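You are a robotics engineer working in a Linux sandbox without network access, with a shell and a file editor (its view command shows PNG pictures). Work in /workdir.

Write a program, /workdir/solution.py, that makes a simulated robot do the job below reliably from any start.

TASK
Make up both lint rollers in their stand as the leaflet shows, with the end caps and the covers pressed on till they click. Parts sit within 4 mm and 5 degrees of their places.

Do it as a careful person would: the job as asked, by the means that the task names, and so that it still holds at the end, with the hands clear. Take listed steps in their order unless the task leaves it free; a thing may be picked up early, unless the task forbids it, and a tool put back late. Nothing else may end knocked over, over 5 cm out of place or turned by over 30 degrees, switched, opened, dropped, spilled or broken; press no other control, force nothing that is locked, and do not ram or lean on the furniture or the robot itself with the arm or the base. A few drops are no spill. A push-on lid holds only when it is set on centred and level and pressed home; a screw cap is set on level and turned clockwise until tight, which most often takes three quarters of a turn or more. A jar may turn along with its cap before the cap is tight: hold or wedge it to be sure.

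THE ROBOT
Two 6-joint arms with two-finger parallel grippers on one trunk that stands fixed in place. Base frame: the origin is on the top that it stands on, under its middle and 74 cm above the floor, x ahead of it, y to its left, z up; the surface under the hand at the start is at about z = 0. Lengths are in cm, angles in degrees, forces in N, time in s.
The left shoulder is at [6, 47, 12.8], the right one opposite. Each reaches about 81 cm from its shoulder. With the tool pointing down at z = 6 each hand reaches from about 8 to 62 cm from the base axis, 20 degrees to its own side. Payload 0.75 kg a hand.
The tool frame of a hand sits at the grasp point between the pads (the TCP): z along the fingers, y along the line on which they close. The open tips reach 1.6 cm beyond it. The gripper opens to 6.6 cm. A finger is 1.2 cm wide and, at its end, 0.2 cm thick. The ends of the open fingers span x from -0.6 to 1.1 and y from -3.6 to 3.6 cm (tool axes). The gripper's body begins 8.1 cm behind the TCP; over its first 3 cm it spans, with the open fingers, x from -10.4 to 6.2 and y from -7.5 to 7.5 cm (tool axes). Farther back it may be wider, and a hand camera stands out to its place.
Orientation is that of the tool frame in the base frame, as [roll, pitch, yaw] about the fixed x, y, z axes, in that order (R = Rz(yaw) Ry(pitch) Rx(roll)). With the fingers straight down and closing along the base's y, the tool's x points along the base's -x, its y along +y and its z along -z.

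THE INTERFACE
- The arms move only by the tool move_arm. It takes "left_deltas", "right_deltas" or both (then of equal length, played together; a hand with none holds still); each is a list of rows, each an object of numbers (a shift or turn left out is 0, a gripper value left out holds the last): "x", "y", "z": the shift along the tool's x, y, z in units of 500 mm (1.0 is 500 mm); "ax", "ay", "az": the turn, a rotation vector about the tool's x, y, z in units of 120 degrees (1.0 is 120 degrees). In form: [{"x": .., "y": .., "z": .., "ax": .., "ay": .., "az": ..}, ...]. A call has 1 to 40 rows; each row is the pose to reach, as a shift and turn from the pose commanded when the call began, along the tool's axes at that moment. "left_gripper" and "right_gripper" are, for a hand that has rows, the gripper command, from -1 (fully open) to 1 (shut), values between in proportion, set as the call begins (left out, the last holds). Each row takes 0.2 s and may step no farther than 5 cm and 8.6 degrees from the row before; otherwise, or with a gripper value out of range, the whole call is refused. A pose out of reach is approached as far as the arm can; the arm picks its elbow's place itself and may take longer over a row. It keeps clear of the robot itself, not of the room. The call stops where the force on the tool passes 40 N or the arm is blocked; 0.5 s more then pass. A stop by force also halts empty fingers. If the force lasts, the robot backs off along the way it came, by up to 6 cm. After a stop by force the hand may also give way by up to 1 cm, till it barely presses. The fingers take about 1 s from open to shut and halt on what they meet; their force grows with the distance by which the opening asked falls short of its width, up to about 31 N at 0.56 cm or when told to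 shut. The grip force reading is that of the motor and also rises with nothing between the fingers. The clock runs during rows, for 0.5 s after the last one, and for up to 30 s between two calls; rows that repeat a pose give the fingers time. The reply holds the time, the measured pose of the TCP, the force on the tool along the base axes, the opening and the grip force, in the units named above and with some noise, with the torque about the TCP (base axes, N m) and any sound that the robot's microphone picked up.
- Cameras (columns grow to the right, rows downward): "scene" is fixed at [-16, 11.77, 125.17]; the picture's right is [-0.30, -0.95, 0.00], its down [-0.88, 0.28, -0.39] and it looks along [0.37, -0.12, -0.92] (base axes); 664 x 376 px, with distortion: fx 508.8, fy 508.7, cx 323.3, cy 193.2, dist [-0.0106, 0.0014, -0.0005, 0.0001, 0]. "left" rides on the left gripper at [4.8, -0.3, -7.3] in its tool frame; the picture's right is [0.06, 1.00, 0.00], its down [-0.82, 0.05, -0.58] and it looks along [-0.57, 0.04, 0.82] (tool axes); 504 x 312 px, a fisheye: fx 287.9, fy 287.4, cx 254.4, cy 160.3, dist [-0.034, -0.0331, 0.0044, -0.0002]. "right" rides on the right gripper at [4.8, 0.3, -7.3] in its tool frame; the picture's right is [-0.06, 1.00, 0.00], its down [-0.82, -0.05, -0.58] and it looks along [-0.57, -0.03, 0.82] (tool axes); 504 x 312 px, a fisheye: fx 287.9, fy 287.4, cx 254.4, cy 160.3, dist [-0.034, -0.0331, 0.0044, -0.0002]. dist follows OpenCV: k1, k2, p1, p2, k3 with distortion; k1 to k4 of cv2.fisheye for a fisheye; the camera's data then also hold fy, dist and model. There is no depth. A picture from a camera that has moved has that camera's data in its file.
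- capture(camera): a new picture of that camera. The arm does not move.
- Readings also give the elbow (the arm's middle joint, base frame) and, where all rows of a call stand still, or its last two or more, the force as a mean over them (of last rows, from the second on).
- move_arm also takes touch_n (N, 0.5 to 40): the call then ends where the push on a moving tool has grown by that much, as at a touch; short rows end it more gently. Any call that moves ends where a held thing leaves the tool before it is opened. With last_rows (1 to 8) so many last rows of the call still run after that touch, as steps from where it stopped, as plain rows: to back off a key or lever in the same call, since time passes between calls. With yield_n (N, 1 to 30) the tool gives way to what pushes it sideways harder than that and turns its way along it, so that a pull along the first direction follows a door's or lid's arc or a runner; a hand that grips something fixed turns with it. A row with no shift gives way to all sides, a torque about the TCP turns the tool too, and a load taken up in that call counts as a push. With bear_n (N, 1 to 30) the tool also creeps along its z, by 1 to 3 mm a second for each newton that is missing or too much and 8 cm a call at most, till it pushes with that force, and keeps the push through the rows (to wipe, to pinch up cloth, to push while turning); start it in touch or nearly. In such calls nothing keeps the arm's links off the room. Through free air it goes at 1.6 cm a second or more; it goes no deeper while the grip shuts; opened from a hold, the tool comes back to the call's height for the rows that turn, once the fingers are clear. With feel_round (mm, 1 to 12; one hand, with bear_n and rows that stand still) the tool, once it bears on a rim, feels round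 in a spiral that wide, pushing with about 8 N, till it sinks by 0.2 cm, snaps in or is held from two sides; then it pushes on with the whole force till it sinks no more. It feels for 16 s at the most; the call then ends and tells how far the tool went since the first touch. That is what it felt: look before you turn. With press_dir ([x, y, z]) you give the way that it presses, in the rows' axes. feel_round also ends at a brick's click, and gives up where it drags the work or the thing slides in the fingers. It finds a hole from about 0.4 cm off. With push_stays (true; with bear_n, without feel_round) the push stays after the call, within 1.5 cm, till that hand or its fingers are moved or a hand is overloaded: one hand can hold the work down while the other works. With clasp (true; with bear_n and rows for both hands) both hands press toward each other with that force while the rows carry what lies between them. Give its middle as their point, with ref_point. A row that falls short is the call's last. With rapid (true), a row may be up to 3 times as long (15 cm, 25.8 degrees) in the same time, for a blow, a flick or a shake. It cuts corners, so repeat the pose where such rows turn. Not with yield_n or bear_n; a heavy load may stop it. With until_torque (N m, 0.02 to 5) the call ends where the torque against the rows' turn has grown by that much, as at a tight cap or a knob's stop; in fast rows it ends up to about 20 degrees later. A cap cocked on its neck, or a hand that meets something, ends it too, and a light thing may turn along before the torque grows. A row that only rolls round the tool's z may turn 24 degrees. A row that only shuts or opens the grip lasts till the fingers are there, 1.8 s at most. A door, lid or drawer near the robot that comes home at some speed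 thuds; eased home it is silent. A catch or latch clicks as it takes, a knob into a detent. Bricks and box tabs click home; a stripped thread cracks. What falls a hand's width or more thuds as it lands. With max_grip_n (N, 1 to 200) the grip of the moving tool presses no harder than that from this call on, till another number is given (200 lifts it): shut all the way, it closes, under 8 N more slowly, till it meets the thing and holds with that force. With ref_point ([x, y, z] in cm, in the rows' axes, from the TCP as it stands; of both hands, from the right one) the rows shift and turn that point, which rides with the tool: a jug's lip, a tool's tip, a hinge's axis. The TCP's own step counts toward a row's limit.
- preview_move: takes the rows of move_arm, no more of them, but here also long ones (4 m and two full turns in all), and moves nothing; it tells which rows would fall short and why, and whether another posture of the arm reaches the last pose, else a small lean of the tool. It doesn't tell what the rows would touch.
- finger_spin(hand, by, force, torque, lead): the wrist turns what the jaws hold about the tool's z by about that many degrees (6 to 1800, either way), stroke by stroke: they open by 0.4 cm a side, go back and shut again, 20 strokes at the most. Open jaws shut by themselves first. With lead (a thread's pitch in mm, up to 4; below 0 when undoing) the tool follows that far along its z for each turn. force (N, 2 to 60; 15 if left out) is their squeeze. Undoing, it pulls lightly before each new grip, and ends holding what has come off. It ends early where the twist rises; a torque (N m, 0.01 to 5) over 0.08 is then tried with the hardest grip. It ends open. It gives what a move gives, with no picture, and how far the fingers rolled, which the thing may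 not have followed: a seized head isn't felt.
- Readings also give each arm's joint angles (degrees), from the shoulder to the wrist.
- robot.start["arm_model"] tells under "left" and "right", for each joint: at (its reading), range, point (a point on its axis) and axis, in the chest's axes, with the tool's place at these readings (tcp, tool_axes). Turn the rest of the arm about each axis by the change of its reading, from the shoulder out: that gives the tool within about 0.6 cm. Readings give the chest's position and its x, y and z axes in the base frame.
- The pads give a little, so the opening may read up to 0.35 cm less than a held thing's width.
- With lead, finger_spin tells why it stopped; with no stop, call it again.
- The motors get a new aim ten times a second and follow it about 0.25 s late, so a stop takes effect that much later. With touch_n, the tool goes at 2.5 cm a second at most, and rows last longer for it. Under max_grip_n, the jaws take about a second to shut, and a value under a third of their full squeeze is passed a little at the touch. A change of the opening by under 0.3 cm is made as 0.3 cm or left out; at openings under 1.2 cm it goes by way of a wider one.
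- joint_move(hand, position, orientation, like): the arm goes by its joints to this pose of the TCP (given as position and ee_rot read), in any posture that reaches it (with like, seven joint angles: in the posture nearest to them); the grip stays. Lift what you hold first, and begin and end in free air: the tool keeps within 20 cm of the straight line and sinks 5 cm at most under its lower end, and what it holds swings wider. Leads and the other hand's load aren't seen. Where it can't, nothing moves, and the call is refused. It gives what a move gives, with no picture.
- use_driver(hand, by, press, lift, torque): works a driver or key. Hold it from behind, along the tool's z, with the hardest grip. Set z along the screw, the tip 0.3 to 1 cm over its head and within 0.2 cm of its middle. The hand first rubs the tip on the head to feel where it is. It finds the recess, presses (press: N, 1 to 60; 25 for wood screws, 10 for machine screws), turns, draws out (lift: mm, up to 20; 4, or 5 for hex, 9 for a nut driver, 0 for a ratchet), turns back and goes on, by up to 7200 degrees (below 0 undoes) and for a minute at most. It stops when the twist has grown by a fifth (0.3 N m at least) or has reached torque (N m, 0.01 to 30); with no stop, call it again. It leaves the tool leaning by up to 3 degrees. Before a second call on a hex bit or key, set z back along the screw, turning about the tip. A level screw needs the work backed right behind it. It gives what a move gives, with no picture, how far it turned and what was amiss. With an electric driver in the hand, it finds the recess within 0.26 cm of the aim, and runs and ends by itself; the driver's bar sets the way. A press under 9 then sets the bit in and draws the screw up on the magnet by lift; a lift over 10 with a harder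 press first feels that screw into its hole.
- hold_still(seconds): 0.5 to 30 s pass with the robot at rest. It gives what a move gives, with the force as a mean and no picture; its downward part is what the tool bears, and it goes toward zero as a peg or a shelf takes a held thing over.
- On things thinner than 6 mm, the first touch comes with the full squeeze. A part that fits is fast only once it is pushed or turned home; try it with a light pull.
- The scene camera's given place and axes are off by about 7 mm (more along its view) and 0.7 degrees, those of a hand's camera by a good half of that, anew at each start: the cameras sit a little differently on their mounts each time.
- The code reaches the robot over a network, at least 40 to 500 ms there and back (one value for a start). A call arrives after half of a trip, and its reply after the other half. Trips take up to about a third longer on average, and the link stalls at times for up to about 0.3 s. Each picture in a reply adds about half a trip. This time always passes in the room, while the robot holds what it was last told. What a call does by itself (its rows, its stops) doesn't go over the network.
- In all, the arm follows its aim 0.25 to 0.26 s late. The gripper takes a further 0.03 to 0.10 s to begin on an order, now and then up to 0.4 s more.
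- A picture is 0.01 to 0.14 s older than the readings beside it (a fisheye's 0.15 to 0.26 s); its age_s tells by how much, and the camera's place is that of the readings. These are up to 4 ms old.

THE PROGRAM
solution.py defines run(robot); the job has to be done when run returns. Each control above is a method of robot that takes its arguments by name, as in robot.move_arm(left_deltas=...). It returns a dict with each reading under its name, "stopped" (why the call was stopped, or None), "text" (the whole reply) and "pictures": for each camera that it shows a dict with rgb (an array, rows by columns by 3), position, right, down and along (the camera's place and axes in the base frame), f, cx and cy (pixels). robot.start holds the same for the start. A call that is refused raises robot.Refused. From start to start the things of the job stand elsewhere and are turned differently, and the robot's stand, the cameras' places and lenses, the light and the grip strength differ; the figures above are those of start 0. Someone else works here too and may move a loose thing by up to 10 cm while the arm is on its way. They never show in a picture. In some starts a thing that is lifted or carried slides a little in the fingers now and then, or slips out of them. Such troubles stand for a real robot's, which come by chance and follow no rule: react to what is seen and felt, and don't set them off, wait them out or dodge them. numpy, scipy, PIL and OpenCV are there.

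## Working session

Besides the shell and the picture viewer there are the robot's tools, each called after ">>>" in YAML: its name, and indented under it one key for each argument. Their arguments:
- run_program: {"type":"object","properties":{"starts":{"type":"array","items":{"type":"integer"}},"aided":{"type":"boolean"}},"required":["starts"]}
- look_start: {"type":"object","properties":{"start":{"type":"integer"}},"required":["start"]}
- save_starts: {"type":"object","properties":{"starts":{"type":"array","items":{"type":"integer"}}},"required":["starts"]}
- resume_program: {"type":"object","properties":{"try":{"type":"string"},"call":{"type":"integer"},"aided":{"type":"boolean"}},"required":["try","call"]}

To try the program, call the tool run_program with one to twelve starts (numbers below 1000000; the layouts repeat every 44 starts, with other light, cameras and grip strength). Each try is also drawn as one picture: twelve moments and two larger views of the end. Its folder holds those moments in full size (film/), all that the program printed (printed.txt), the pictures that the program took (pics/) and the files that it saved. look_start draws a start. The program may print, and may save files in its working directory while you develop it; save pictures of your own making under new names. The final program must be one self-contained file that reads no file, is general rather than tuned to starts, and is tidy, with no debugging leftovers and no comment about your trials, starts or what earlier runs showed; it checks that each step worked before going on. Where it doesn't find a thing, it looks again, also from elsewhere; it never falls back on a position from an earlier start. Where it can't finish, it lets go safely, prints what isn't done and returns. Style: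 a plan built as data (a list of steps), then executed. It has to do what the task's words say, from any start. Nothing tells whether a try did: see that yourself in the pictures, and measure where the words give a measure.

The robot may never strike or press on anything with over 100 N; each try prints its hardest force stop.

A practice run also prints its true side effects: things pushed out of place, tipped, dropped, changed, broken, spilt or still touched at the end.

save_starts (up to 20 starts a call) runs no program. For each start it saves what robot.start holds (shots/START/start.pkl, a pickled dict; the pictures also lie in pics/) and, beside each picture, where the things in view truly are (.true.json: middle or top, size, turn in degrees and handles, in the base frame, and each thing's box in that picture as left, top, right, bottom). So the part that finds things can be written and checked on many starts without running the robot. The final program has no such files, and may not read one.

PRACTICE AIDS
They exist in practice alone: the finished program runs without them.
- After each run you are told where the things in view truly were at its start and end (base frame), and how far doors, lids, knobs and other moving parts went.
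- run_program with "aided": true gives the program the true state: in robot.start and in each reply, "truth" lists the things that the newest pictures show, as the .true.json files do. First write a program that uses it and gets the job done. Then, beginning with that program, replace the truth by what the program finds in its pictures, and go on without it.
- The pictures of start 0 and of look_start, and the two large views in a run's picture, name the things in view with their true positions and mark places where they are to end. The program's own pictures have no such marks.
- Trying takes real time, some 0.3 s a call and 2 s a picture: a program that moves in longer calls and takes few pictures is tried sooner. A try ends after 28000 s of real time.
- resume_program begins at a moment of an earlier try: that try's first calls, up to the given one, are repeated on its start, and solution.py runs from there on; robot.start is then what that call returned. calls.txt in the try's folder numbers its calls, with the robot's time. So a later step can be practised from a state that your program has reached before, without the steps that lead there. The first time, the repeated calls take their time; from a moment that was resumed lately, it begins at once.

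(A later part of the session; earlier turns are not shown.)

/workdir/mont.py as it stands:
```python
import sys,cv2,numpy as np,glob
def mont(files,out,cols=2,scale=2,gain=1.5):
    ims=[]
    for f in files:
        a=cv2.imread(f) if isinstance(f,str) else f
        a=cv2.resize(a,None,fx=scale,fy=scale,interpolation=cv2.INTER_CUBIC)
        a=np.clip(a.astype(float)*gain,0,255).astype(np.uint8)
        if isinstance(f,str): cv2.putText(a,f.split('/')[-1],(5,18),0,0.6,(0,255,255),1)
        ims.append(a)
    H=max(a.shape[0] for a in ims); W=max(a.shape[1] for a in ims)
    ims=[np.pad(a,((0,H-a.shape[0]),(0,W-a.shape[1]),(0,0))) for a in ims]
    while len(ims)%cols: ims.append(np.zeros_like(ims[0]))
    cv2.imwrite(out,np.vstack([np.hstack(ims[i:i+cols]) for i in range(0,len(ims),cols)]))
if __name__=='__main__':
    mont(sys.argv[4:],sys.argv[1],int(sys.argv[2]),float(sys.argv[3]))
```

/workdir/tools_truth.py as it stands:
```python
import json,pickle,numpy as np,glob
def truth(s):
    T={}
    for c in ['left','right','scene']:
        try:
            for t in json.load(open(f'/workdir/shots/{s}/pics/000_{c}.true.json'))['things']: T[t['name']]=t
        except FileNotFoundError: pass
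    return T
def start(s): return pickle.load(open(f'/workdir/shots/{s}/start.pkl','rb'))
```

View /workdir/my/a.png

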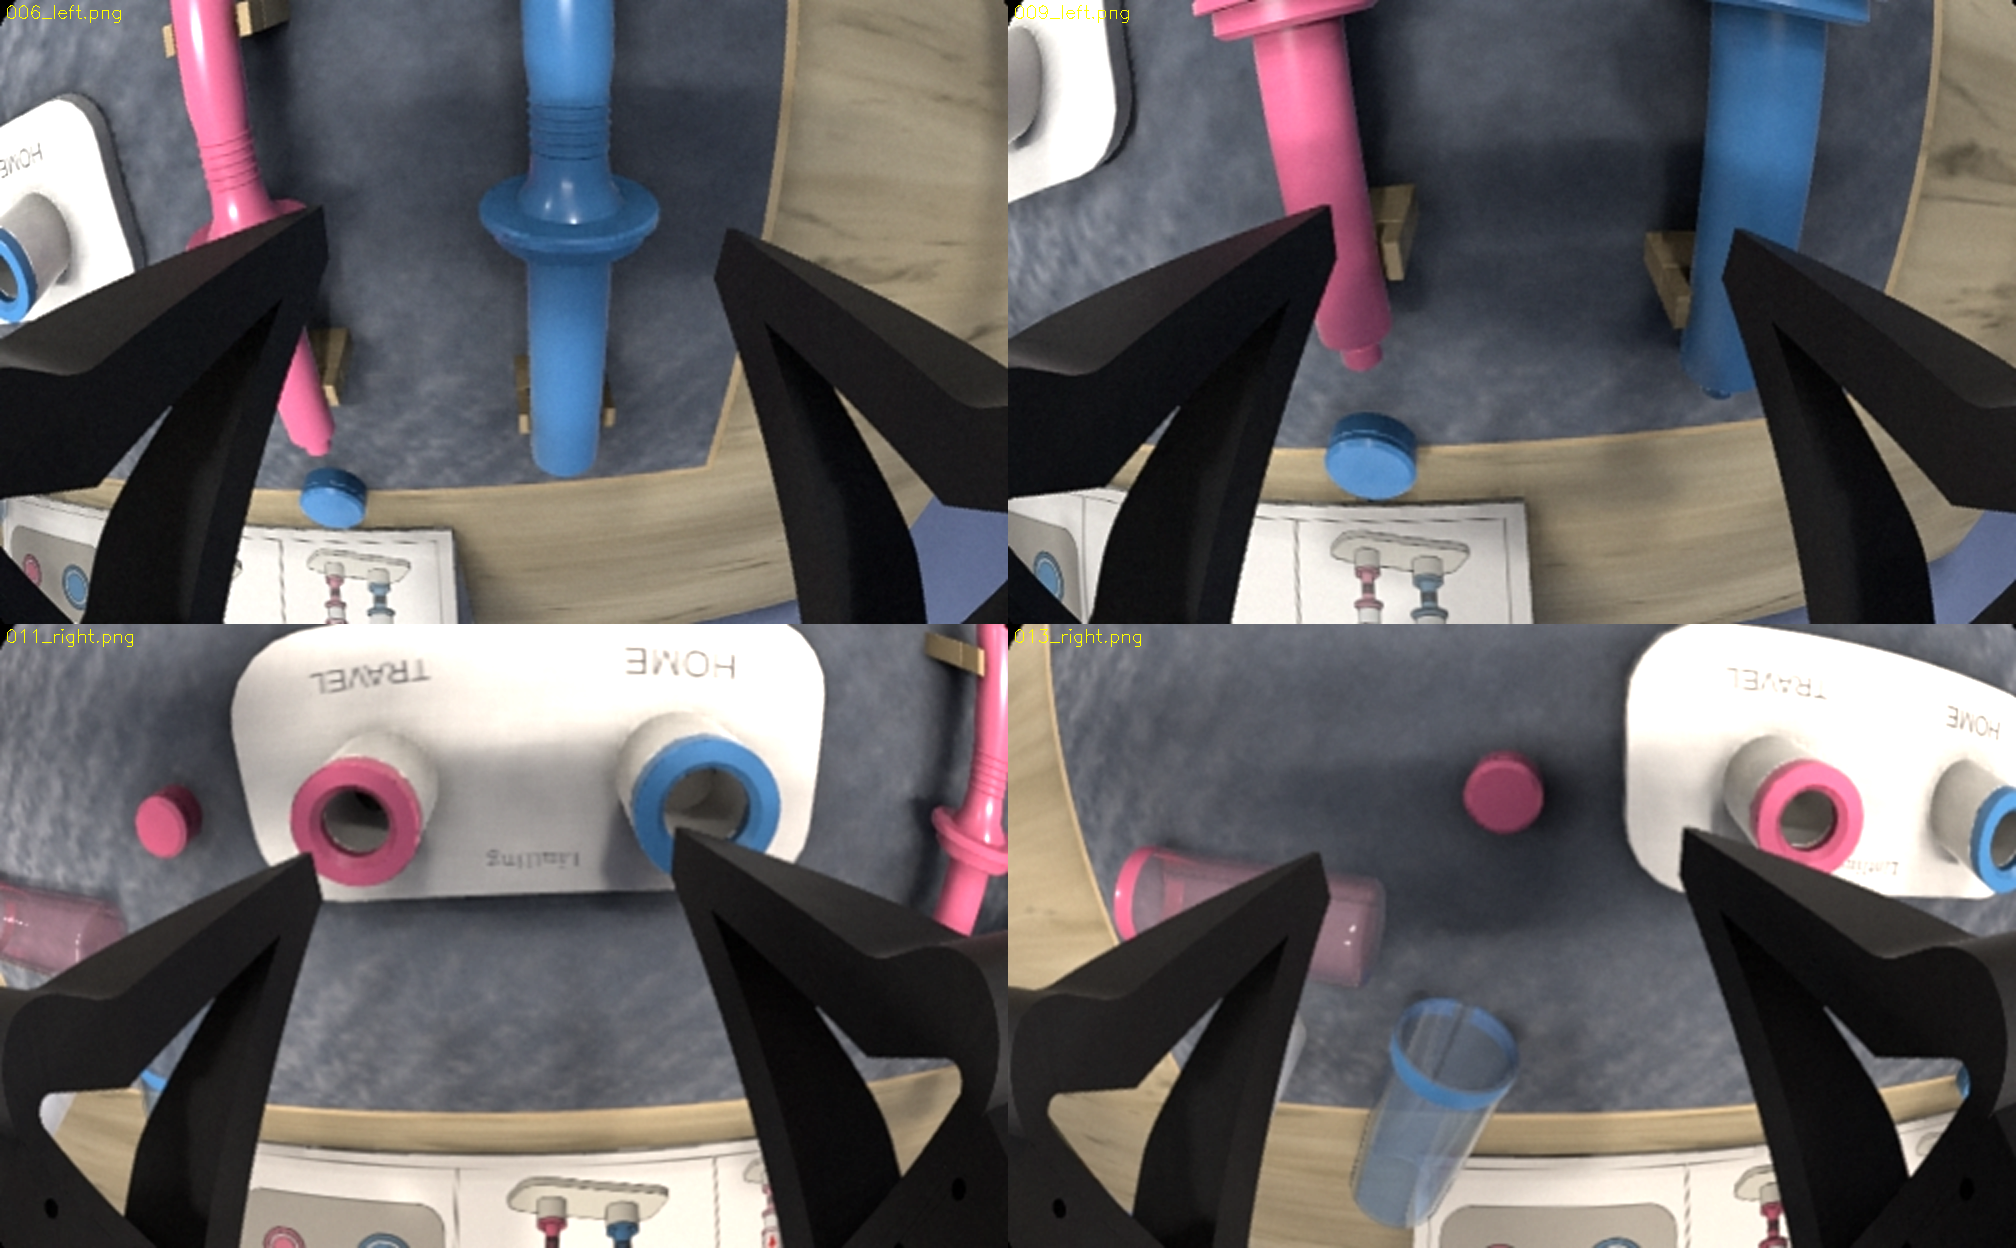

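```bash
cd /workdir; cat > kin.py <<'E'
import numpy as np
from scipy.spatial.transform import Rotation as Ro
def rot(axis,deg):
    return Ro.from_rotvec(np.asarray(axis,float)/np.linalg.norm(axis)*np.radians(deg)).as_matrix()
def fk_model(m,q,chest=np.array([0,0,12.8])):
    R=np.eye(3);t=np.zeros(3);pts=[];axs=[]
    for i in range(7):
        a=np.array(m['axis'][i]);p=np.array(m['point'][i])
        pts.append(R@p+t+chest);axs.append(R@a)
        if not a.any(): continue
        Q=rot(a,q[i]-m['at'][i]); t=R@(p-Q@p)+t; R=R@Q
    return R@np.array(m['tcp'])+t+chest, R@np.array(m['tool_axes']).T, pts, axs
E
python3 -c "
from kin import *
from tools_truth import *
np.set_printoptions(precision=3,suppress=True)
for s in (0,7,10):
  d=start(s)
  for h in ('left','right'):
    p,R,pts,axs=fk_model(d['arm_model'][h],[0]*7)
    print(s,h,p,R.T.ravel()); print(np.array(pts).ravel()); print(np.array(axs).ravel())
import pickle
log=pickle.load(open('runs/004_start0/log.pkl','rb'))
d=start(0)
for tag,r in log:
    if 'left_position' in r:
        for h in ('left','right'):
            p,R,_,_=fk_model(d['arm_model'][h],r[h+'_joint angles'])
            print(h,p-r[h+'_position'], np.degrees(Ro.from_matrix(R@Ro.from_euler('xyz',r[h+'_ee_rot'],degrees=True).as_matrix().T).as_rotvec()))
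print(log[1][1]['pictures']['left'].keys(), log[1][1]['truth'])
for s in range(8):
    d=start(s)
    for h in ('left','right'):
        P=d['pictures'][h]; R=Ro.from_euler('xyz',d[h+'_ee_rot'],degrees=True).as_matrix()
        print(s,h,R.T@(P['position']-d[h+'_position']),R.T@P['right'],R.T@P['along'],P['f'],P['fy'],P['cx'],P['cy'],P['dist'])
"
```

```text
0 left [11.929 46.997 92.785] [ 1.    -0.001  0.001  0.001  1.     0.    -0.001  0.     1.   ]
[ 6.    47.     8.     6.    47.    12.8    6.    47.    12.8   11.949
 47.    42.806 11.946 46.998 62.807 11.945 47.001 72.804 11.943 47.002
 83.285]
[ 0.  0. -1.  0.  1.  0.  0.  0.  0.  0.  1.  0.  0. -0. -1.  0.  1. -0.
 -0. -0. -1.]
0 right [ 11.943 -47.004  92.774] [ 1.     0.001  0.001 -0.001  1.    -0.    -0.001  0.     1.   ]
[  6.    -47.      8.      6.    -47.     12.8     6.    -47.     12.8
  11.956 -46.993  42.8    11.946 -46.999  62.8    11.951 -46.999  72.801
  11.949 -47.002  83.272]
[ 0.  0.  1. -0.  1.  0.  0.  0.  0. -0.  1. -0. -0.  0.  1. -0.  1. -0.
 -0.  0.  1.]
7 left [11.945 46.999 92.784] [ 1.    -0.001  0.001  0.001  1.    -0.    -0.001  0.     1.   ]
[ 6.    47.     8.     6.    47.    12.8    6.    47.    12.8   11.953
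 47.001 42.805 11.953 47.    62.811 11.951 46.999 72.803 11.948 46.998
 83.284]
[ 0.  0. -1.  0.  1.  0.  0.  0.  0.  0.  1. -0.  0. -0. -1.  0.  1. -0.
 -0. -0. -1.]
7 right [ 11.93  -47.002  92.782] [ 1.     0.001  0.001 -0.001  1.    -0.    -0.001  0.     1.   ]
[  6.    -47.      8.      6.    -47.     12.8     6.    -47.     12.8
  11.953 -47.     42.798  11.945 -46.998  62.801  11.946 -46.996  72.801
  11.939 -46.998  83.281]
[ 0.  0.  1.  0.  1.  0.  0.  0.  0.  0.  1. -0.  0.  0.  1.  0.  1. -0.
  0.  0.  1.]
10 left [11.959 47.002 92.775] [ 1.    -0.001  0.001  0.001  1.     0.    -0.001 -0.     1.   ]
[ 6.    47.     8.     6.    47.    12.8    6.    47.    12.8   11.96
 46.999 42.805 11.957 46.997 62.805 11.96  46.996 72.804 11.961 47.002
 83.285]
[ 0.  0. -1. -0.  1.  0.  0.  0.  0. -0.  1. -0.  0.  0. -1. -0.  1.  0.
  0.  0. -1.]
10 right [ 11.955 -46.996  92.785] [ 1.     0.001  0.001 -0.001  1.     0.    -0.001 -0.     1.   ]
[  6.    -47.      8.      6.    -47.     12.8     6.    -47.     12.8
  11.96  -47.004  42.803  11.964 -46.996  62.805  11.957 -46.997  72.804
  11.961 -47.001  83.285]
[ 0.  0.  1. -0.  1.  0.  0.  0.  0. -0.  1.  0.  0.  0.  1. -0.  1. -0.
 -0.  0.  1.]
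left [-0.044 -0.021 -0.048] [-0.028  0.029 -0.044]
right [ 0.007 -0.006  0.038] [ 0.054  0.018 -0.047]
left [-0.024 -0.013 -0.042] [ 0.072  0.129 -0.044]
right [0.004 0.014 0.017] [ 0.054  0.018 -0.047]
left [-0.019 -0.016  0.039] [-0.011  0.029  0.087]
right [0.004 0.024 0.027] [ 0.055 -0.082 -0.047]
left [ 0.04  -0.014  0.014] [-0.033  0.033  0.086]
right [-0.009  0.005 -0.014] [-0.026 -0.023  0.053]
left [ 0.008 -0.016 -0.008] [-0.033  0.033  0.086]
right [-0.017  0.006 -0.07 ] [-0.065  0.079 -0.037]
left [ 0.02  -0.008  0.02 ] [ 0.068 -0.003 -0.053]
right [-0.002 -0.009 -0.05 ] [-0.027  0.033 -0.039]
left [ 0.002  0.012 -0.061] [ 0.068 -0.003 -0.053]
right [-0.017  0.011 -0.009] [0.014 0.028 0.048]
dict_keys(['position', 'right', 'down', 'along', 'f', 'cx', 'cy', 'fy', 'dist', 'model', 'age_s', 'rgb']) [{'name': 'large roller handle', 'centre': [32.3, 25.9, 4.2], 'size': [5.3, 5.3, 20.6], 'yaw': -90.0, 'tilt': 90, 'foot_top_z': [1.4, 7.0]}, {'name': 'large sticky roll', 'centre': [41.8, -28.0, 5.8], 'size': [4.2, 4.2, 10.0], 'yaw': -64.0, 'tilt': 0, 'foot_top_z': [0.8, 10.8]}, {'name': 'small roller handle', 'centre': [31.3, 15.9, 4.2], 'size': [4.3, 4.3, 18.6], 'yaw': -90.0, 'tilt': 90, 'foot_top_z': [1.9, 6.5]}, {'name': 'small sticky roll', 'centre': [11.7, -26.4, 4.0], 'size': [3.2, 3.2, 8.0], 'yaw': 137.0, 'tilt': 0, 'foot_top_z': [0.0, 8.0]}, {'name': 'large end cap', 'centre': [47.6, 14.2, 1.6], 'size': [3.6, 3.6, 1.6], 'yaw': -178.0, 'tilt': 0, 'foot_top_z': [0.8, 2.4]}, {'name': 'large roller cover', 'centre': [46.2, -20.2, 3.4], 'size': [5.3, 5.3, 13.0], 'yaw': -165.0, 'tilt': 90, 'foot_top_z': [0.8, 6.1]}, {'name': 'small end cap', 'centre': [30.5, -15.1, 1.6], 'size': [2.6, 2.6, 1.6], 'yaw': 9.0, 'tilt': 0, 'foot_top_z': [0.8, 2.4]}, {'name': 'small roller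 cover', 'centre': [34.1, -25.6, 2.9], 'size': [4.3, 4.3, 11.0], 'yaw': 168.0, 'tilt': 90, 'foot_top_z': [0.8, 5.1]}, {'name': 'lint roller stand', 'centre': [29.5, -1.0, 3.3], 'size': [20.0, 10.0, 4.9], 'yaw': -90.0, 'tilt': 0, 'foot_top_z': [0.8, 5.7]}, {'name': 'lint roller board', 'centre': [32.5, -1.0, 2.2], 'size': [72.0, 32.0, 4.4], 'yaw': -90.0, 'tilt': 0, 'foot_top_z': [0.0, 4.4]}, {'name': 'lint roller leaflet', 'centre': [62.0, -1.0, 13.3], 'size': [42.0, 19.3, 26.5], 'yaw': -90.0, 'tilt': 0, 'foot_top_z': [0.0, 26.5]}]
0 left [ 4.863 -0.34  -7.32 ] [ 0.062  0.998 -0.001] [-0.574  0.036  0.818] 287.9 287.4 254.4 160.3 [-0.034 -0.033  0.004 -0.   ]
0 right [ 4.694  0.238 -7.363] [-0.058  0.998 -0.   ] [-0.574 -0.033  0.818] 287.9 287.4 254.4 160.3 [-0.034 -0.033  0.004 -0.   ]
1 left [ 4.85  -0.328 -7.289] [0.061 0.998 0.   ] [-0.575  0.035  0.817] 287.9 287.4 254.4 160.3 [-0.034 -0.033  0.004 -0.   ]
1 right [ 4.701  0.244 -7.34 ] [-0.059  0.998  0.   ] [-0.575 -0.034  0.818] 287.9 287.4 254.4 160.3 [-0.034 -0.033  0.004 -0.   ]
2 left [ 4.681 -0.316 -7.291] [0.058 0.998 0.002] [-0.575  0.032  0.817] 287.9 287.4 254.4 160.3 [-0.034 -0.033  0.004 -0.   ]
2 right [ 4.866  0.286 -7.324] [-0.061  0.998 -0.001] [-0.576 -0.035  0.817] 287.9 287.4 254.4 160.3 [-0.034 -0.033  0.004 -0.   ]
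3 left [ 4.731 -0.182 -7.288] [0.061 0.998 0.002] [-0.573  0.034  0.819] 287.9 287.4 254.4 160.3 [-0.034 -0.033  0.004 -0.   ]
3 right [ 4.692  0.211 -7.152] [-0.06   0.998  0.001] [-0.573 -0.035  0.819] 287.9 287.4 254.4 160.3 [-0.034 -0.033  0.004 -0.   ]
4 left [ 4.841 -0.191 -7.298] [0.058 0.998 0.001] [-0.574  0.032  0.818] 287.9 287.4 254.4 160.3 [-0.034 -0.033  0.004 -0.   ]
4 right [ 4.824  0.188 -7.361] [-0.062  0.998  0.   ] [-0.574 -0.036  0.818] 287.9 287.4 254.4 160.3 [-0.034 -0.033  0.004 -0.   ]
5 left [ 4.818 -0.322 -7.257] [ 0.058  0.998 -0.001] [-0.574  0.034  0.818] 287.9 287.4 254.4 160.3 [-0.034 -0.033  0.004 -0.   ]
5 right [ 4.684  0.261 -7.293] [-0.06   0.998 -0.   ] [-0.574 -0.034  0.818] 287.9 287.4 254.4 160.3 [-0.034 -0.033  0.004 -0.   ]
6 left [ 4.812 -0.191 -7.308] [0.059 0.998 0.001] [-0.573  0.033  0.819] 287.9 287.4 254.4 160.3 [-0.034 -0.033  0.004 -0.   ]
6 right [ 4.821  0.211 -7.359] [-0.06   0.998  0.002] [-0.573 -0.036  0.819] 287.9 287.4 254.4 160.3 [-0.034 -0.033  0.004 -0.   ]
7 left [ 4.827 -0.355 -7.301] [0.06  0.998 0.   ] [-0.575  0.034  0.817] 287.9 287.4 254.4 160.3 [-0.034 -0.033  0.004 -0.   ]
7 right [ 4.71   0.289 -7.341] [-0.059  0.998 -0.001] [-0.575 -0.034  0.817] 287.9 287.4 254.4 160.3 [-0.034 -0.033  0.004 -0.   ]
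```

```bash
cd /workdir; cat > kin.py <<'E'
import numpy as np
from scipy.spatial.transform import Rotation as Ro
D=np.radians
def Rx(a): c,s=np.cos(a),np.sin(a); return np.array([[1,0,0],[0,c,-s],[0,s,c]])
def Ry(a): c,s=np.cos(a),np.sin(a); return np.array([[c,0,s],[0,1,0],[-s,0,c]])
def Rz(a): c,s=np.cos(a),np.sin(a); return np.array([[c,-s,0],[s,c,0],[0,0,1]])
SH={'left':np.array([6,47,12.8]),'right':np.array([6,-47,12.8])}
UP=np.array([5.955,0,30.]); FORE=30.; HAND=19.98
LO=D([-175,-104,2,-175,-105,-175]); HI=D([175,70,178,175,126,175])
def sgn(h): s=-1 if h=='left' else 1; return np.array([s,1,1,s,1,s])
def from7(h,q): return D(np.delete(np.array(q,float),2))*sgn(h)
def to7(h,t): return [float(v) for v in np.insert(np.degrees(t*sgn(h)),2,0)]
def fk(h,t,full=False):
    R1=Rz(t[0]); R2=R1@Ry(t[1]); e=SH[h]+R2@UP; R3=R2@Ry(t[2]); w=e+R3[:,2]*FORE
    R4=R3@Rz(t[3]); R5=R4@Ry(t[4]); R=R5@Rz(t[5]); p=w+R[:,2]*HAND
    if full: return p,R,np.array([SH[h],SH[h],e,w,w,w]),np.array([[0,0,1],R1[:,1],R1[:,1],R3[:,2],R4[:,1],R[:,2]])
    return p,R
def ik(h,p,R,near=None):
    w=p-R[:,2]*HAND-SH[h]; t1=np.arctan2(w[1],w[0]); r=np.hypot(w[0],w[1]); L=np.hypot(UP[0],UP[2]); d=np.hypot(r,w[2])
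    c=(d*d-L*L-FORE**2)/(2*L*FORE)
    if abs(c)>1: return []
    b=np.arccos(c); off=np.arctan2(UP[0],UP[2])
    t2=np.arctan2(r,w[2])-np.arctan2(FORE*np.sin(b),L+FORE*c)-off; t3=b+off
    M=(Rz(t1)@Ry(t2+t3)).T@R; out=[]
    for s in (1,-1):
        t5=s*np.arccos(np.clip(M[2,2],-1,1)); t4=np.arctan2(s*M[1,2],s*M[0,2]); t6=np.arctan2(s*M[2,1],-s*M[2,0])
        t=np.array([t1,t2,t3,t4,t5,t6])
        if np.all(t>LO) and np.all(t<HI): out.append(t)
    out.sort(key=lambda t: abs(t[3]) if near is None else np.abs(t-near).sum())
    return out
def tool(az,pitch,roll=0):
    "tool pointing to azimuth az, pitch below horizontal, roll about z (0 = fisheye below)"
    return Rz(D(az))@Ry(D(90+pitch))@Rz(D(roll))
def eul(R): return [float(v) for v in Ro.from_matrix(R).as_euler('xyz',degrees=True)]
def pose(r,h): return np.array(r[h+'_position']),Ro.from_euler('xyz',r[h+'_ee_rot'],degrees=True).as_matrix()
def rv(R): return Ro.from_matrix(R).as_rotvec()
def ex(v): return Ro.from_rotvec(v).as_matrix()
CAMP=np.array([4.8,0,-7.3]); CAMZ=np.array([-.574,0,.819])
E
cat > solution.py <<'E'
import sys; sys.path.insert(0,'/workdir')
from kin import *
import pickle
def run(robot):
    log=[]
    def jm(h,p,R):
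        t=ik(h,np.array(p,float),R)
        if not t: print('no ik',h,p); return None
        try: r=robot.joint_move(hand=h,position=[float(v) for v in p],orientation=eul(R),like=to7(h,t[0]))
        except robot.Refused as e: print('refused',h,p,e); return None
        if r['stopped']: print(r['stopped'])
        return r
    def snap(h,tag,cmd):
        r=robot.hold_still(seconds=0.6); c=robot.capture(camera=h)
        log.append(dict(h=h,tag=tag,cmd=cmd,r=r,pic=c['pictures'][h]))
    T={t['name']:np.array(t['centre']) for t in robot.start['truth']}
    S=T['lint roller stand']
    rng=np.random.default_rng(1)
    for h,o,s in (('left','right',1),('right','left',-1)):
        jm(o,[30,-42*s,28],tool(0,90))
        az0=np.degrees(np.arctan2(S[1]-47*s,S[0]-6))
        k=0
        for pitch,roll,daz,dist in [(90,0,0,24),(90,0,60*s,24),(90,0,-60*s,24),(90,120*s,0,30),(90,-90*s,0,30),(70,0,0,30),(70,0,20*s,36),(70,0,-20*s,30),(60,0,0,40),
                                    (60,60*s,0,32),(45,90*s,0,32),(45,165*s,0,28),(20,165*s,0,30),(0,165*s,0,34),(0,165*s,20*s,34),(0,165*s,-20*s,34),(20,165*s,0,24),(45,90*s,0,28),(45,-90*s,0,30),(20,-165*s,0,30),(60,-90*s,0,30),(90,0,0,24)]:
            R=tool(az0+daz,pitch,roll)
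            v=R@np.array([-np.sin(D(22)),0,np.cos(D(22))])
            p=S-v*dist-R@CAMP
            p[2]=max(p[2],19)
            if jm(h,p,R): snap(h,'look',(p,R))
        R=tool(az0,90); p=np.array([S[0]+2,S[1]+2*s,19])
        t0=ik(h,p,R)[0]
        for j in (0,3,5,4):
            for sg in (1,-1):
                t=t0.copy(); t[j]+=sg*D(8)
                jm(h,*fk(h,t)); jm(h,p,R); snap(h,'back%d%+d'%(j,sg),(p,R))
    log.append(dict(h='scene',pic=robot.capture(camera='scene')['pictures']['scene'],truth=robot.start['truth']))
    pickle.dump(log,open('log.pkl','wb'))
E
```

```text
(no output)
```

>>> run_program:
  starts: [2]
  aided: true

```text
start 2: the program ran to its end; ended at 231 s after 191 calls; force stops 0; side effects: none; picture: runs/005_start2/film.png
truly, at the start (base frame, cm): large roller handle middle [27.3, 25.9, 4.2], turned -90.0 degrees; large sticky roll middle [15.4, -14.2, 5.8], turned 16.0 degrees; small roller handle middle [26.3, 15.9, 4.2], turned -90.0 degrees; small sticky roll middle [22.4, -30.6, 4.8], turned -158.0 degrees; large end cap middle [34.8, 3.0, 1.6], turned -56.0 degrees; large roller cover middle [34.5, -13.7, 3.4], turned -96.0 degrees; small end cap middle [39.7, -22.9, 1.6], turned -75.0 degrees; small roller cover middle [31.6, -36.0, 2.9], turned 133.0 degrees; lint roller stand middle [24.5, -1.0, 3.3], turned -90.0 degrees; lint roller board middle [27.5, -1.0, 2.2], turned -90.0 degrees; lint roller leaflet middle [57.0, -1.0, 13.3], turned -90.0 degrees
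truly, at the end (base frame, cm): large roller handle middle [27.3, 25.9, 4.2], turned -90.0 degrees; large sticky roll middle [15.4, -14.2, 5.8], turned 16.0 degrees; small roller handle middle [26.3, 15.9, 4.2], turned -90.0 degrees; small sticky roll middle [21.1, -25.2, 2.4], turned -166.0 degrees; large end cap middle [34.8, 3.0, 1.6], turned -56.0 degrees; large roller cover middle [34.5, -13.7, 3.4], turned -176.0 degrees; small end cap middle [39.7, -22.9, 1.6], turned -75.0 degrees; small roller cover middle [31.6, -36.0, 2.9], turned 102.0 degrees; lint roller stand middle [24.5, -1.0, 3.3], turned -90.0 degrees; lint roller board middle [27.5, -1.0, 2.2], turned -90.0 degrees; lint roller leaflet middle [57.0, -1.0, 13.3], turned -90.0 degrees
no ik left [30.86028929 -1.99855448 23.81551564]
no ik right [30.87410589 -0.09381839 23.81551564]
refused right [ 17.36703361 -24.24122759  19.        ] it found no way there; nothing moved
```

```bash
cd /workdir; d=$(ls -d runs/* | tail -1); echo $d; cat $d/printed.txt; python3 mont.py my/a.png 5 0.8 $(ls $d/pics/*_left.png | tail -n +2)
```

```text
runs/005_start2
no ik left [30.86028929 -1.99855448 23.81551564]
no ik right [30.87410589 -0.09381839 23.81551564]
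refused right [ 17.36703361 -24.24122759  19.        ] it found no way there; nothing moved
```

View /workdir/my/a.png

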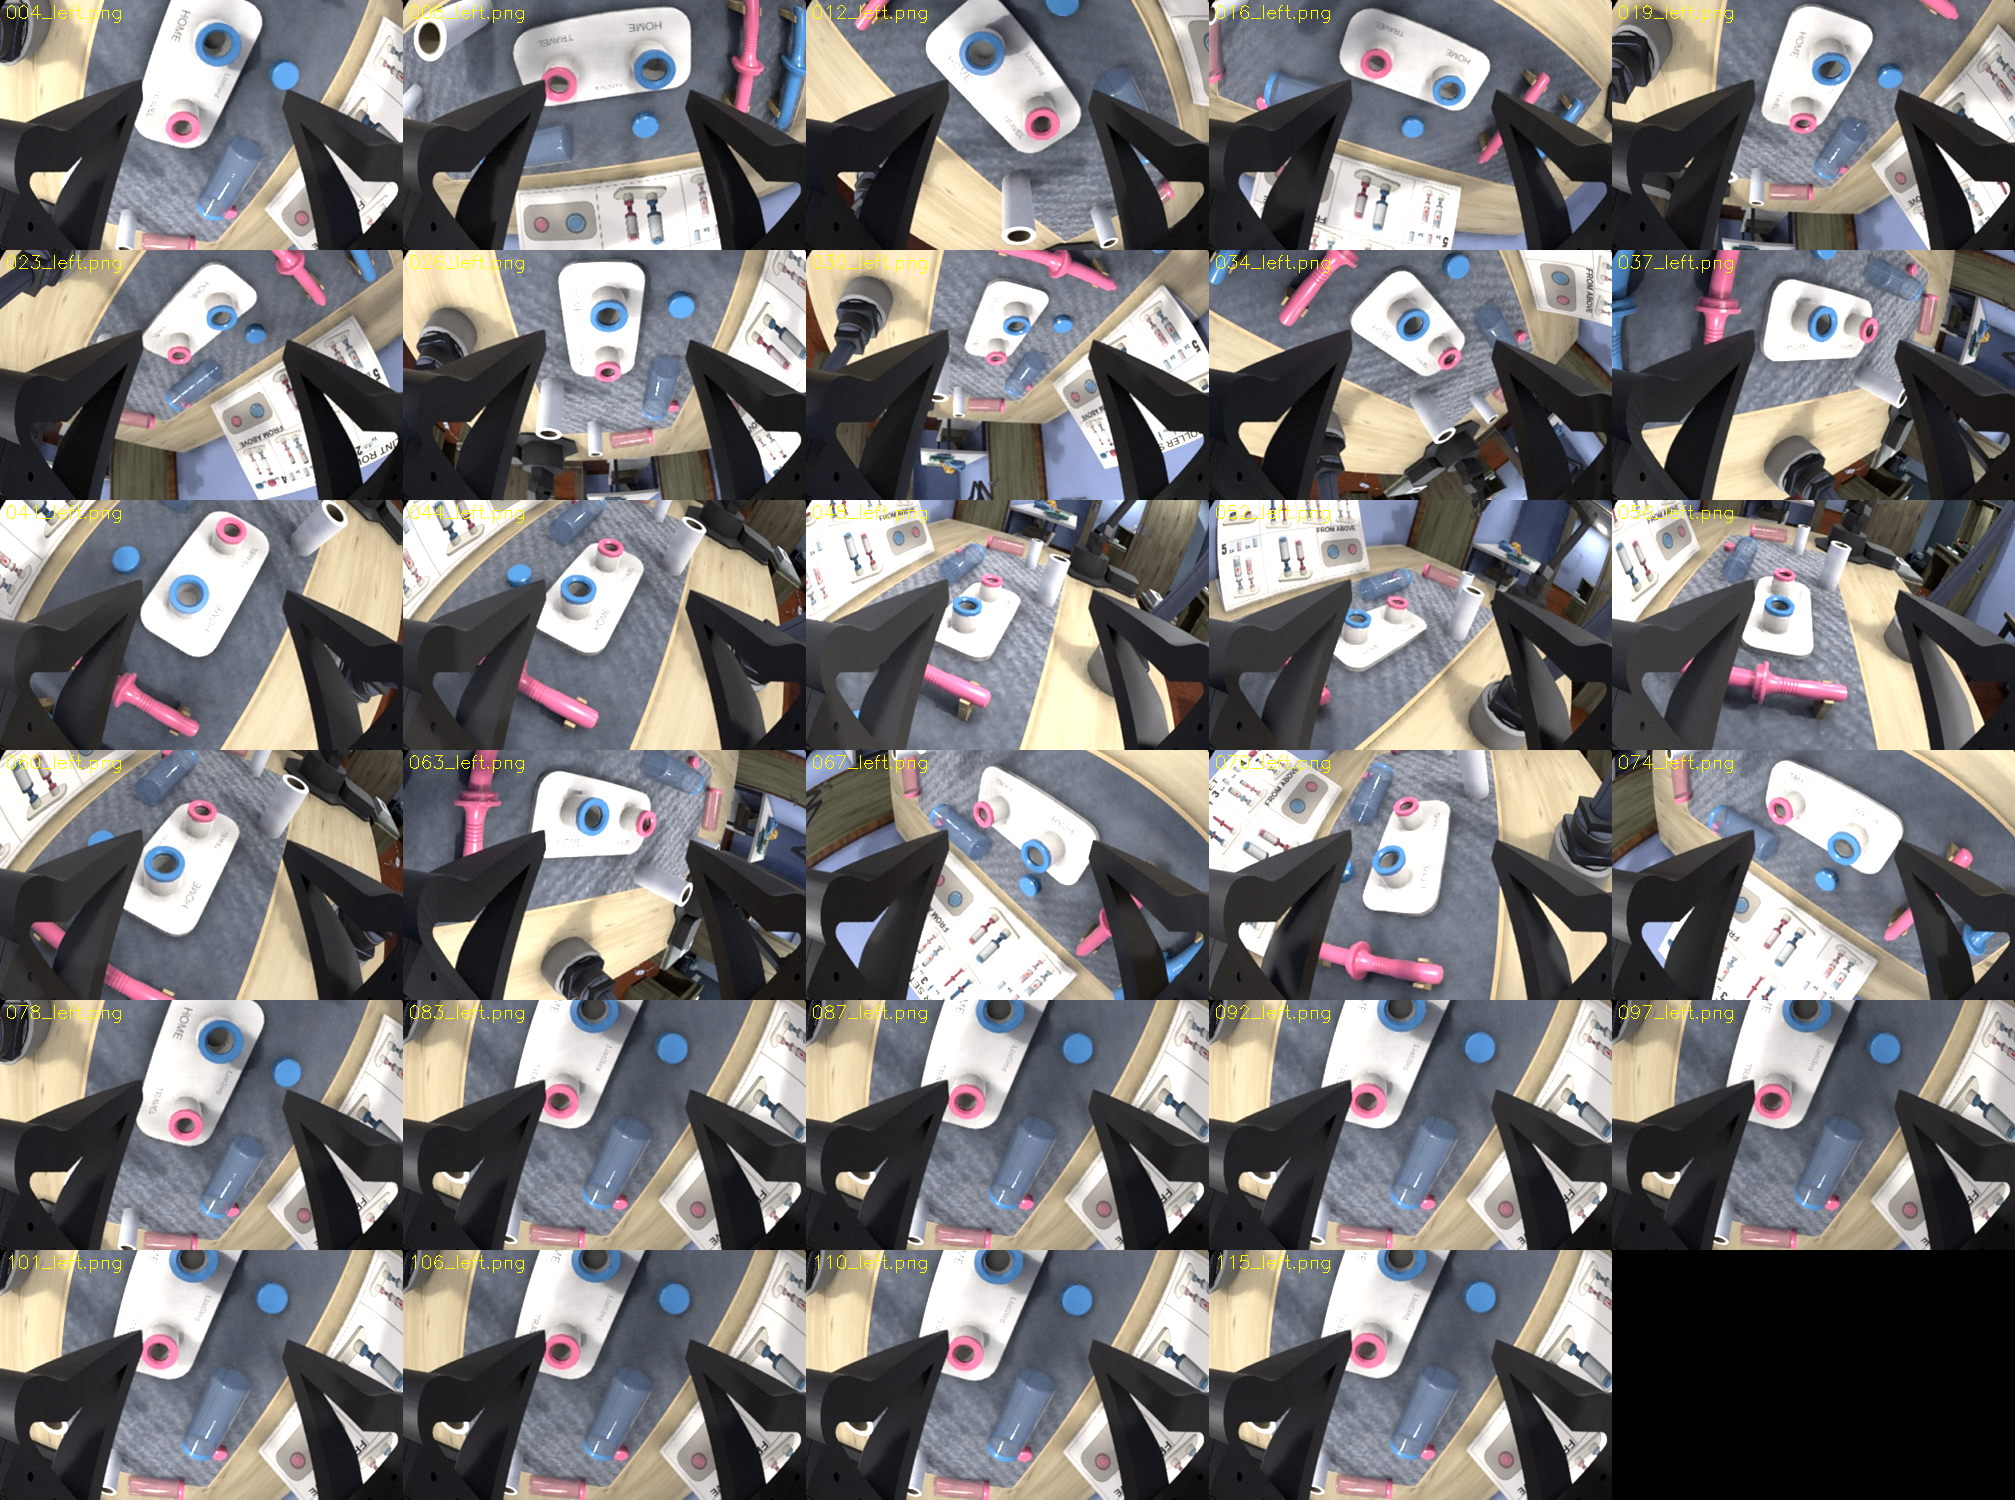

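```bash
cd /workdir; cat > cam0.py <<'E'
import numpy as np, cv2
from kin import *
class Cam:
    def __init__(s,P):
        s.p=np.array(P['position'],float); R=np.array([P['right'],P['down'],P['along']],float).T
        u,_,v=np.linalg.svd(R); s.R=u@v; s.p0=s.p.copy(); s.R0=s.R.copy()
        s.f=np.array([P['f'],P['fy']]); s.c=np.array([P['cx'],P['cy']]); s.k=np.array(P['dist']); s.fish=P['model']=='fisheye'
        s.img=P['rgb'].astype(np.float32)
    def pix(s,Y):
        if s.fish:
            r=np.hypot(Y[...,0],Y[...,1])+1e-9; t=np.arctan2(r,Y[...,2]); t2=np.minimum(t*t,1.6)
            d=t*(1+t2*(s.k[0]+t2*(s.k[1]+t2*(s.k[2]+t2*s.k[3]))))
            return Y[...,:2]*(d/r)[...,None]*s.f+s.c
        x=Y[...,:2]/Y[...,2:]; r2=(x*x).sum(-1,keepdims=True); k=s.k; xy=x[...,:1]*x[...,1:]
        x=x*(1+k[0]*r2+k[1]*r2*r2)+np.concatenate([2*k[2]*xy+k[3]*(r2+2*x[...,:1]**2),k[2]*(r2+2*x[...,1:]**2)+2*k[3]*xy],-1)
        return x*s.f+s.c
    def proj(s,X): return s.pix((np.asarray(X,float)-s.p)@s.R)
    def ray(s,uv):
        uv=np.asarray(uv,float); sh=uv.shape[:-1]; K=np.array([[s.f[0],0,s.c[0]],[0,s.f[1],s.c[1]],[0,0,1]])
        x=(cv2.fisheye.undistortPoints if s.fish else cv2.undistortPoints)(uv.reshape(-1,1,2),K,s.k).reshape(-1,2)
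        d=np.c_[x,np.ones(len(x))]; d/=np.linalg.norm(d,axis=1,keepdims=True)
        return (d@s.R.T).reshape(*sh,3)
    def at(s,uv):
        uv=uv.astype(np.float32); return cv2.remap(s.img,uv[...,0],uv[...,1],cv2.INTER_CUBIC,borderMode=cv2.BORDER_REPLICATE)
def ortho(c,z,x0,x1,y0,y1,res=0.05):
    X,Y=np.meshgrid(np.arange(x1,x0,-res),np.arange(y1,y0,-res),indexing='ij')
    return np.clip(c.at(c.proj(np.stack([X,Y,0*X+z],-1))),0,255).astype(np.uint8)[...,::-1]
E
python3 -c "
from cam0 import *
import pickle
from mont import mont
log=pickle.load(open('runs/005_start2/log.pkl','rb'))
print(len(log))
np.set_printoptions(precision=2,suppress=True,linewidth=200)
ims=[]
for i,e in enumerate(log[:-1]):
    c=Cam(e['pic']); h=e['h']; p,R=pose(e['r'],h)
    t=from7(h,e['r'][h+'_joint angles']); tc=ik(h,*e['cmd'],near=t)[0]
    print(i,h,e['tag'],np.degrees(t),'cmd-q',np.degrees(tc-t),'cam',R.T@(c.p-p))
    if i in (1,10,13,30,31,40):
        im=np.clip(c.img,0,255).astype(np.uint8)[...,::-1].copy()
        for y in (4,-6):
            a=np.linspace(0,6.28,30)
            for u in c.proj(np.c_[24.5+2*np.cos(a),y+2*np.sin(a),a*0+5.7]): cv2.circle(im,tuple(int(v) for v in u),1,(0,255,0))
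        ims.append(im)
mont(ims,'my/a.png',3,1.3,1)
"
```

```text
58
0 left look [-68.7  23.5  65.6  -0.1  92.3  -0.2] cmd-q [-0.22 -0.36 -0.53  0.1  -0.52  0.2 ] cam [ 4.74 -0.2  -7.27]
1 left look [-73.1  28.8  57.1  -0.   94.8 -64.1] cmd-q [-0.03 -0.17 -0.9   0.    0.37 -0.11] cam [ 4.69 -0.25 -7.3 ]
2 left look [-64.9  29.2  56.6   0.1  95.2  64. ] cmd-q [ 0.18 -0.57 -0.4  -0.1  -0.03  0.21] cam [ 4.82 -0.25 -7.3 ]
3 left look [-75.8  44.3  19.9  -0.2 116.7 -96.7] cmd-q [-0.26 -0.81  0.24  0.2  -0.33 -0.43] cam [ 4.7  -0.31 -7.32]
4 left look [-69.   -6.  105.8  -0.1  62.3  -0.3] cmd-q [ 0.08 -1.79 -0.    0.1  -0.31  0.3 ] cam [ 4.78 -0.19 -7.27]
5 left look [-84.6  -9.4 101.2  11.8  74.4 -37.2] cmd-q [-0.09 -1.64 -0.59  0.18 -0.09 -0.18] cam [ 4.72 -0.21 -7.26]
6 left look [-57.3  -4.2 102.1 -11.3  65.7  34.9] cmd-q [ 0.12 -0.06 -0.16 -0.1  -0.14  0.04] cam [ 4.78 -0.23 -7.3 ]
7 left look [-68.8 -33.7 123.9  -0.2  61.3   0.1] cmd-q [-0.12 -1.15  0.03  0.2  -0.37 -0.1 ] cam [ 4.78 -0.22 -7.26]
8 left look [-56.2 -14.4 115.1  -7.9  51.2  76.3] cmd-q [ 0.19 -0.   -0.79 -0.36 -0.18  0.15] cam [ 4.83 -0.24 -7.28]
9 left look [-50.6 -20.7 130.8 -26.   30.7 126.2] cmd-q [ 0.17 -1.38 -0.07 -0.21 -0.19  0.08] cam [ 4.87 -0.3  -7.27]
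10 left look [-65.9 -12.3 120.3  -4.3  28.2 171. ] cmd-q [-0.01 -0.08 -0.72 -0.25 -0.28  0.15] cam [ 4.8  -0.35 -7.31]
11 left look [-63.1 -28.8 151.9  24.6 -12.6 142.8] cmd-q [ 0.31 -1.14  0.13  1.32 -0.67 -1.01] cam [ 4.78 -0.38 -7.31]
12 left look [-53.5 -37.6 172.7  22.1 -45.8 149.3] cmd-q [ 0.42 -0.48  0.04 -0.11 -1.02  0.26] cam [ 4.77 -0.38 -7.28]
13 left look [-123.7  -13.9  158.8  -77.7  -81.2 -159.9] cmd-q [-0.32 -0.03 -0.61 -0.11 -0.16 -0.29] cam [ 4.79 -0.37 -7.27]
14 left look [-10.9  -6.7 151.3  80.4 -82.7 129.5] cmd-q [ 0.09  0.1  -0.65 -0.07 -0.36  0.14] cam [ 4.75 -0.42 -7.32]
15 left look [-65.7 -18.4 145.5  10.7 -15.3 155.7] cmd-q [-0.12 -1.37 -0.72  0.45  0.04 -0.4 ] cam [ 4.78 -0.36 -7.29]
16 left look [-55.8 -17.7 128.  -19.9  27.9 117.7] cmd-q [ 0.15 -0.07 -0.64 -0.55 -0.21  0.04] cam [ 4.86 -0.25 -7.29]
17 left look [ -84.5  -18.5  129.3   23.1   28.7 -121.3] cmd-q [-0.19 -1.41 -0.11  0.36  0.16 -0.8 ] cam [ 4.69 -0.29 -7.28]
18 left look [ -75.2  -28.8  152.2  -25.   -13.4 -142.8] cmd-q [ 0.15 -1.14 -0.17 -0.92  0.13  1.01] cam [ 4.72 -0.37 -7.29]
19 left look [ -80.4   -7.   107.2    7.    51.2 -104.9] cmd-q [-0.18  0.01 -0.75  0.44  0.09  0.1 ] cam [ 4.7  -0.29 -7.29]
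20 left look [-69.1  23.5  65.6   0.1  91.8  -0.2] cmd-q [ 0.18 -0.36 -0.53 -0.1  -0.02  0.2 ] cam [ 4.75 -0.19 -7.3 ]
21 left back0+1 [-65.9  31.4  52.9   0.1  96.6   2.9] cmd-q [-0.08 -0.36 -0.73 -0.1   0.19  0.04] cam [ 4.75 -0.19 -7.28]
22 left back0-1 [-66.2  31.6  52.4   0.1  97.1   3.1] cmd-q [ 0.22 -0.56 -0.23 -0.1  -0.31 -0.16] cam [ 4.74 -0.22 -7.31]
23 left back3+1 [-66.1  31.7  52.6   0.2  96.7   3. ] cmd-q [ 0.12 -0.66 -0.43 -0.2   0.09 -0.06] cam [ 4.77 -0.19 -7.28]
24 left back3-1 [-66.1  31.7  52.6  -0.3  96.7   3. ] cmd-q [ 0.12 -0.66 -0.43  0.3   0.09 -0.06] cam [ 4.81 -0.2  -7.29]
25 left back5+1 [-66.   31.8  52.6  -0.1  96.7   3.1] cmd-q [ 0.02 -0.76 -0.43  0.1   0.09 -0.16] cam [ 4.79 -0.21 -7.29]
26 left back5-1 [-66.   31.8  52.6  -0.   96.7   2.7] cmd-q [ 0.02 -0.76 -0.43 -0.    0.09  0.24] cam [ 4.78 -0.23 -7.29]
27 left back4+1 [-66.   31.8  52.4  -0.   97.2   3. ] cmd-q [ 0.02 -0.76 -0.23 -0.   -0.41 -0.06] cam [ 4.76 -0.21 -7.28]
28 left back4-1 [-66.   31.9  52.5  -0.   96.6   3. ] cmd-q [ 0.02 -0.86 -0.33 -0.    0.19 -0.06] cam [ 4.77 -0.22 -7.28]
29 right look [67.9 19.3 72.3  0.1 89.7  0.1] cmd-q [ 0.19 -0.31 -0.81 -0.1  -0.18 -0.1 ] cam [ 4.74  0.4  -7.35]
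30 right look [72.3 24.1 64.7  0.1 91.9 64.1] cmd-q [ 0.16 -0.09 -1.01 -0.1   0.39  0.27] cam [ 4.82  0.39 -7.35]
31 right look [ 63.9  24.5  64.2  -0.1  92.5 -64.2] cmd-q [-0.18 -0.49 -0.51  0.1  -0.21 -0.17] cam [ 4.67  0.31 -7.36]
32 right look [ 75.4  33.7  39.7   0.1 107.7  97.1] cmd-q [ 0.09 -0.43 -0.78 -0.1   0.12  0.3 ] cam [ 4.86  0.28 -7.35]
33 right look [ 68.4  -9.5 109.3  -0.1  62.1   0.2] cmd-q [-0.31 -1.76  0.08  0.1  -0.21 -0.2 ] cam [ 4.75  0.41 -7.35]
34 right look [ 84.7 -12.8 104.5 -12.1  74.7  37.8] cmd-q [ 0.18 -1.58 -0.64 -0.17 -0.09  0.6 ] cam [ 4.76  0.34 -7.35]
35 right look [ 55.7  -7.5 105.7  11.6  65.5 -35.6] cmd-q [-0.04 -0.14 -0.06  0.04 -0.12 -0.14] cam [ 4.73  0.36 -7.31]
36 right look [ 68.  -37.6 125.9   0.1  63.1  -0.5] cmd-q [ 0.09 -1.06  0.16 -0.1  -0.5   0.5 ] cam [ 4.75  0.38 -7.3 ]
37 right look [ 54.4 -17.8 118.1   8.5  51.8 -77.3] cmd-q [-0.13 -0.06 -0.64  0.29 -0.34 -0.23] cam [ 4.67  0.29 -7.33]
38 right look [  48.1  -24.6  133.5   27.3   32.  -128.3] cmd-q [-0.11 -1.12  0.01  0.03 -0.03  0.12] cam [ 4.7   0.26 -7.32]
39 right look [  64.8  -15.9  123.8    4.7   28.1 -171.5] cmd-q [ 0.07 -0.02 -0.87  0.14  0.03 -0.05] cam [ 4.81  0.2  -7.31]
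40 right look [  61.4  -33.9  154.8  -32.9  -11.6 -135.2] cmd-q [-0.27 -0.88 -0.01 -0.86 -0.22  1.  ] cam [ 4.81  0.21 -7.3 ]
41 right look [128.9 -16.  160.   82.8 -84.2 158.8] cmd-q [ 0.09  0.04 -0.   -0.18 -0.47  0.58] cam [ 4.78  0.22 -7.29]
42 right look [   5.4   -8.3  153.2  -84.1  -85.6 -129.6] cmd-q [-0.15  0.12 -0.79 -0.08 -0.23  0.15] cam [ 4.84  0.2  -7.26]
43 right look [  64.4  -22.6  148.8  -13.2  -14.8 -153.3] cmd-q [ 0.27 -1.23 -0.88  0.18  0.39 -0.25] cam [ 4.78  0.18 -7.29]
44 right look [  53.8  -21.4  131.2   21.2   28.6 -119.4] cmd-q [-0.05  0.03 -0.8   0.27 -0.02  0.1 ] cam [ 4.7   0.24 -7.33]
45 right look [ 85.  -22.3 132.1 -24.3  30.1 123.2] cmd-q [ 0.18 -1.25  0.01 -0.24 -0.08  0.63] cam [ 4.86  0.32 -7.33]
46 right look [ 74.9 -33.8 154.9  32.4 -11.6 135.4] cmd-q [ 0.15 -0.98 -0.11  1.36 -0.22 -1.2 ] cam [ 4.83  0.24 -7.3 ]
47 right look [ 80.4 -10.4 111.1  -8.1  50.8 106.2] cmd-q [ 0.07  0.02 -1.1   0.2   0.43 -0.47] cam [ 4.84  0.34 -7.34]
48 right look [68.2 19.3 72.3 -0.1 89.4  0.3] cmd-q [-0.11 -0.31 -0.81  0.1   0.12 -0.3 ] cam [ 4.76  0.36 -7.32]
49 right back0+1 [65.1 26.7 60.9  0.  93.6 -3.1] cmd-q [-0.08 -0.47 -0.77  0.    0.03  0.03] cam [ 4.76  0.34 -7.34]
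50 right back0-1 [64.8 27.1 60.4  0.1 93.4 -3.1] cmd-q [ 0.22 -0.87 -0.27 -0.1   0.23  0.03] cam [ 4.78  0.35 -7.33]
51 right back3+1 [65.  27.1 60.4  0.2 93.7 -3.1] cmd-q [ 0.02 -0.87 -0.27 -0.2  -0.07  0.03] cam [ 4.73  0.38 -7.31]
52 right back3-1 [65.  27.1 60.4 -0.1 93.8 -3.2] cmd-q [ 0.02 -0.87 -0.27  0.1  -0.17  0.13] cam [ 4.78  0.4  -7.34]
53 right back5+1 [65.  27.1 60.3  0.  93.8 -3. ] cmd-q [ 0.02 -0.87 -0.17  0.   -0.17 -0.07] cam [ 4.78  0.4  -7.33]
54 right back5-1 [65.  27.2 60.3  0.1 93.8 -3.7] cmd-q [ 0.02 -0.97 -0.17 -0.1  -0.17  0.63] cam [ 4.76  0.39 -7.33]
55 right back4+1 [65.  27.2 60.5 -0.1 93.5 -3.3] cmd-q [ 0.02 -0.97 -0.37  0.1   0.13  0.23] cam [ 4.77  0.35 -7.35]
56 right back4-1 [65.  27.2 60.5  0.1 93.4 -3.3] cmd-q [ 0.02 -0.97 -0.37 -0.1   0.23  0.23] cam [ 4.77  0.37 -7.34]
```

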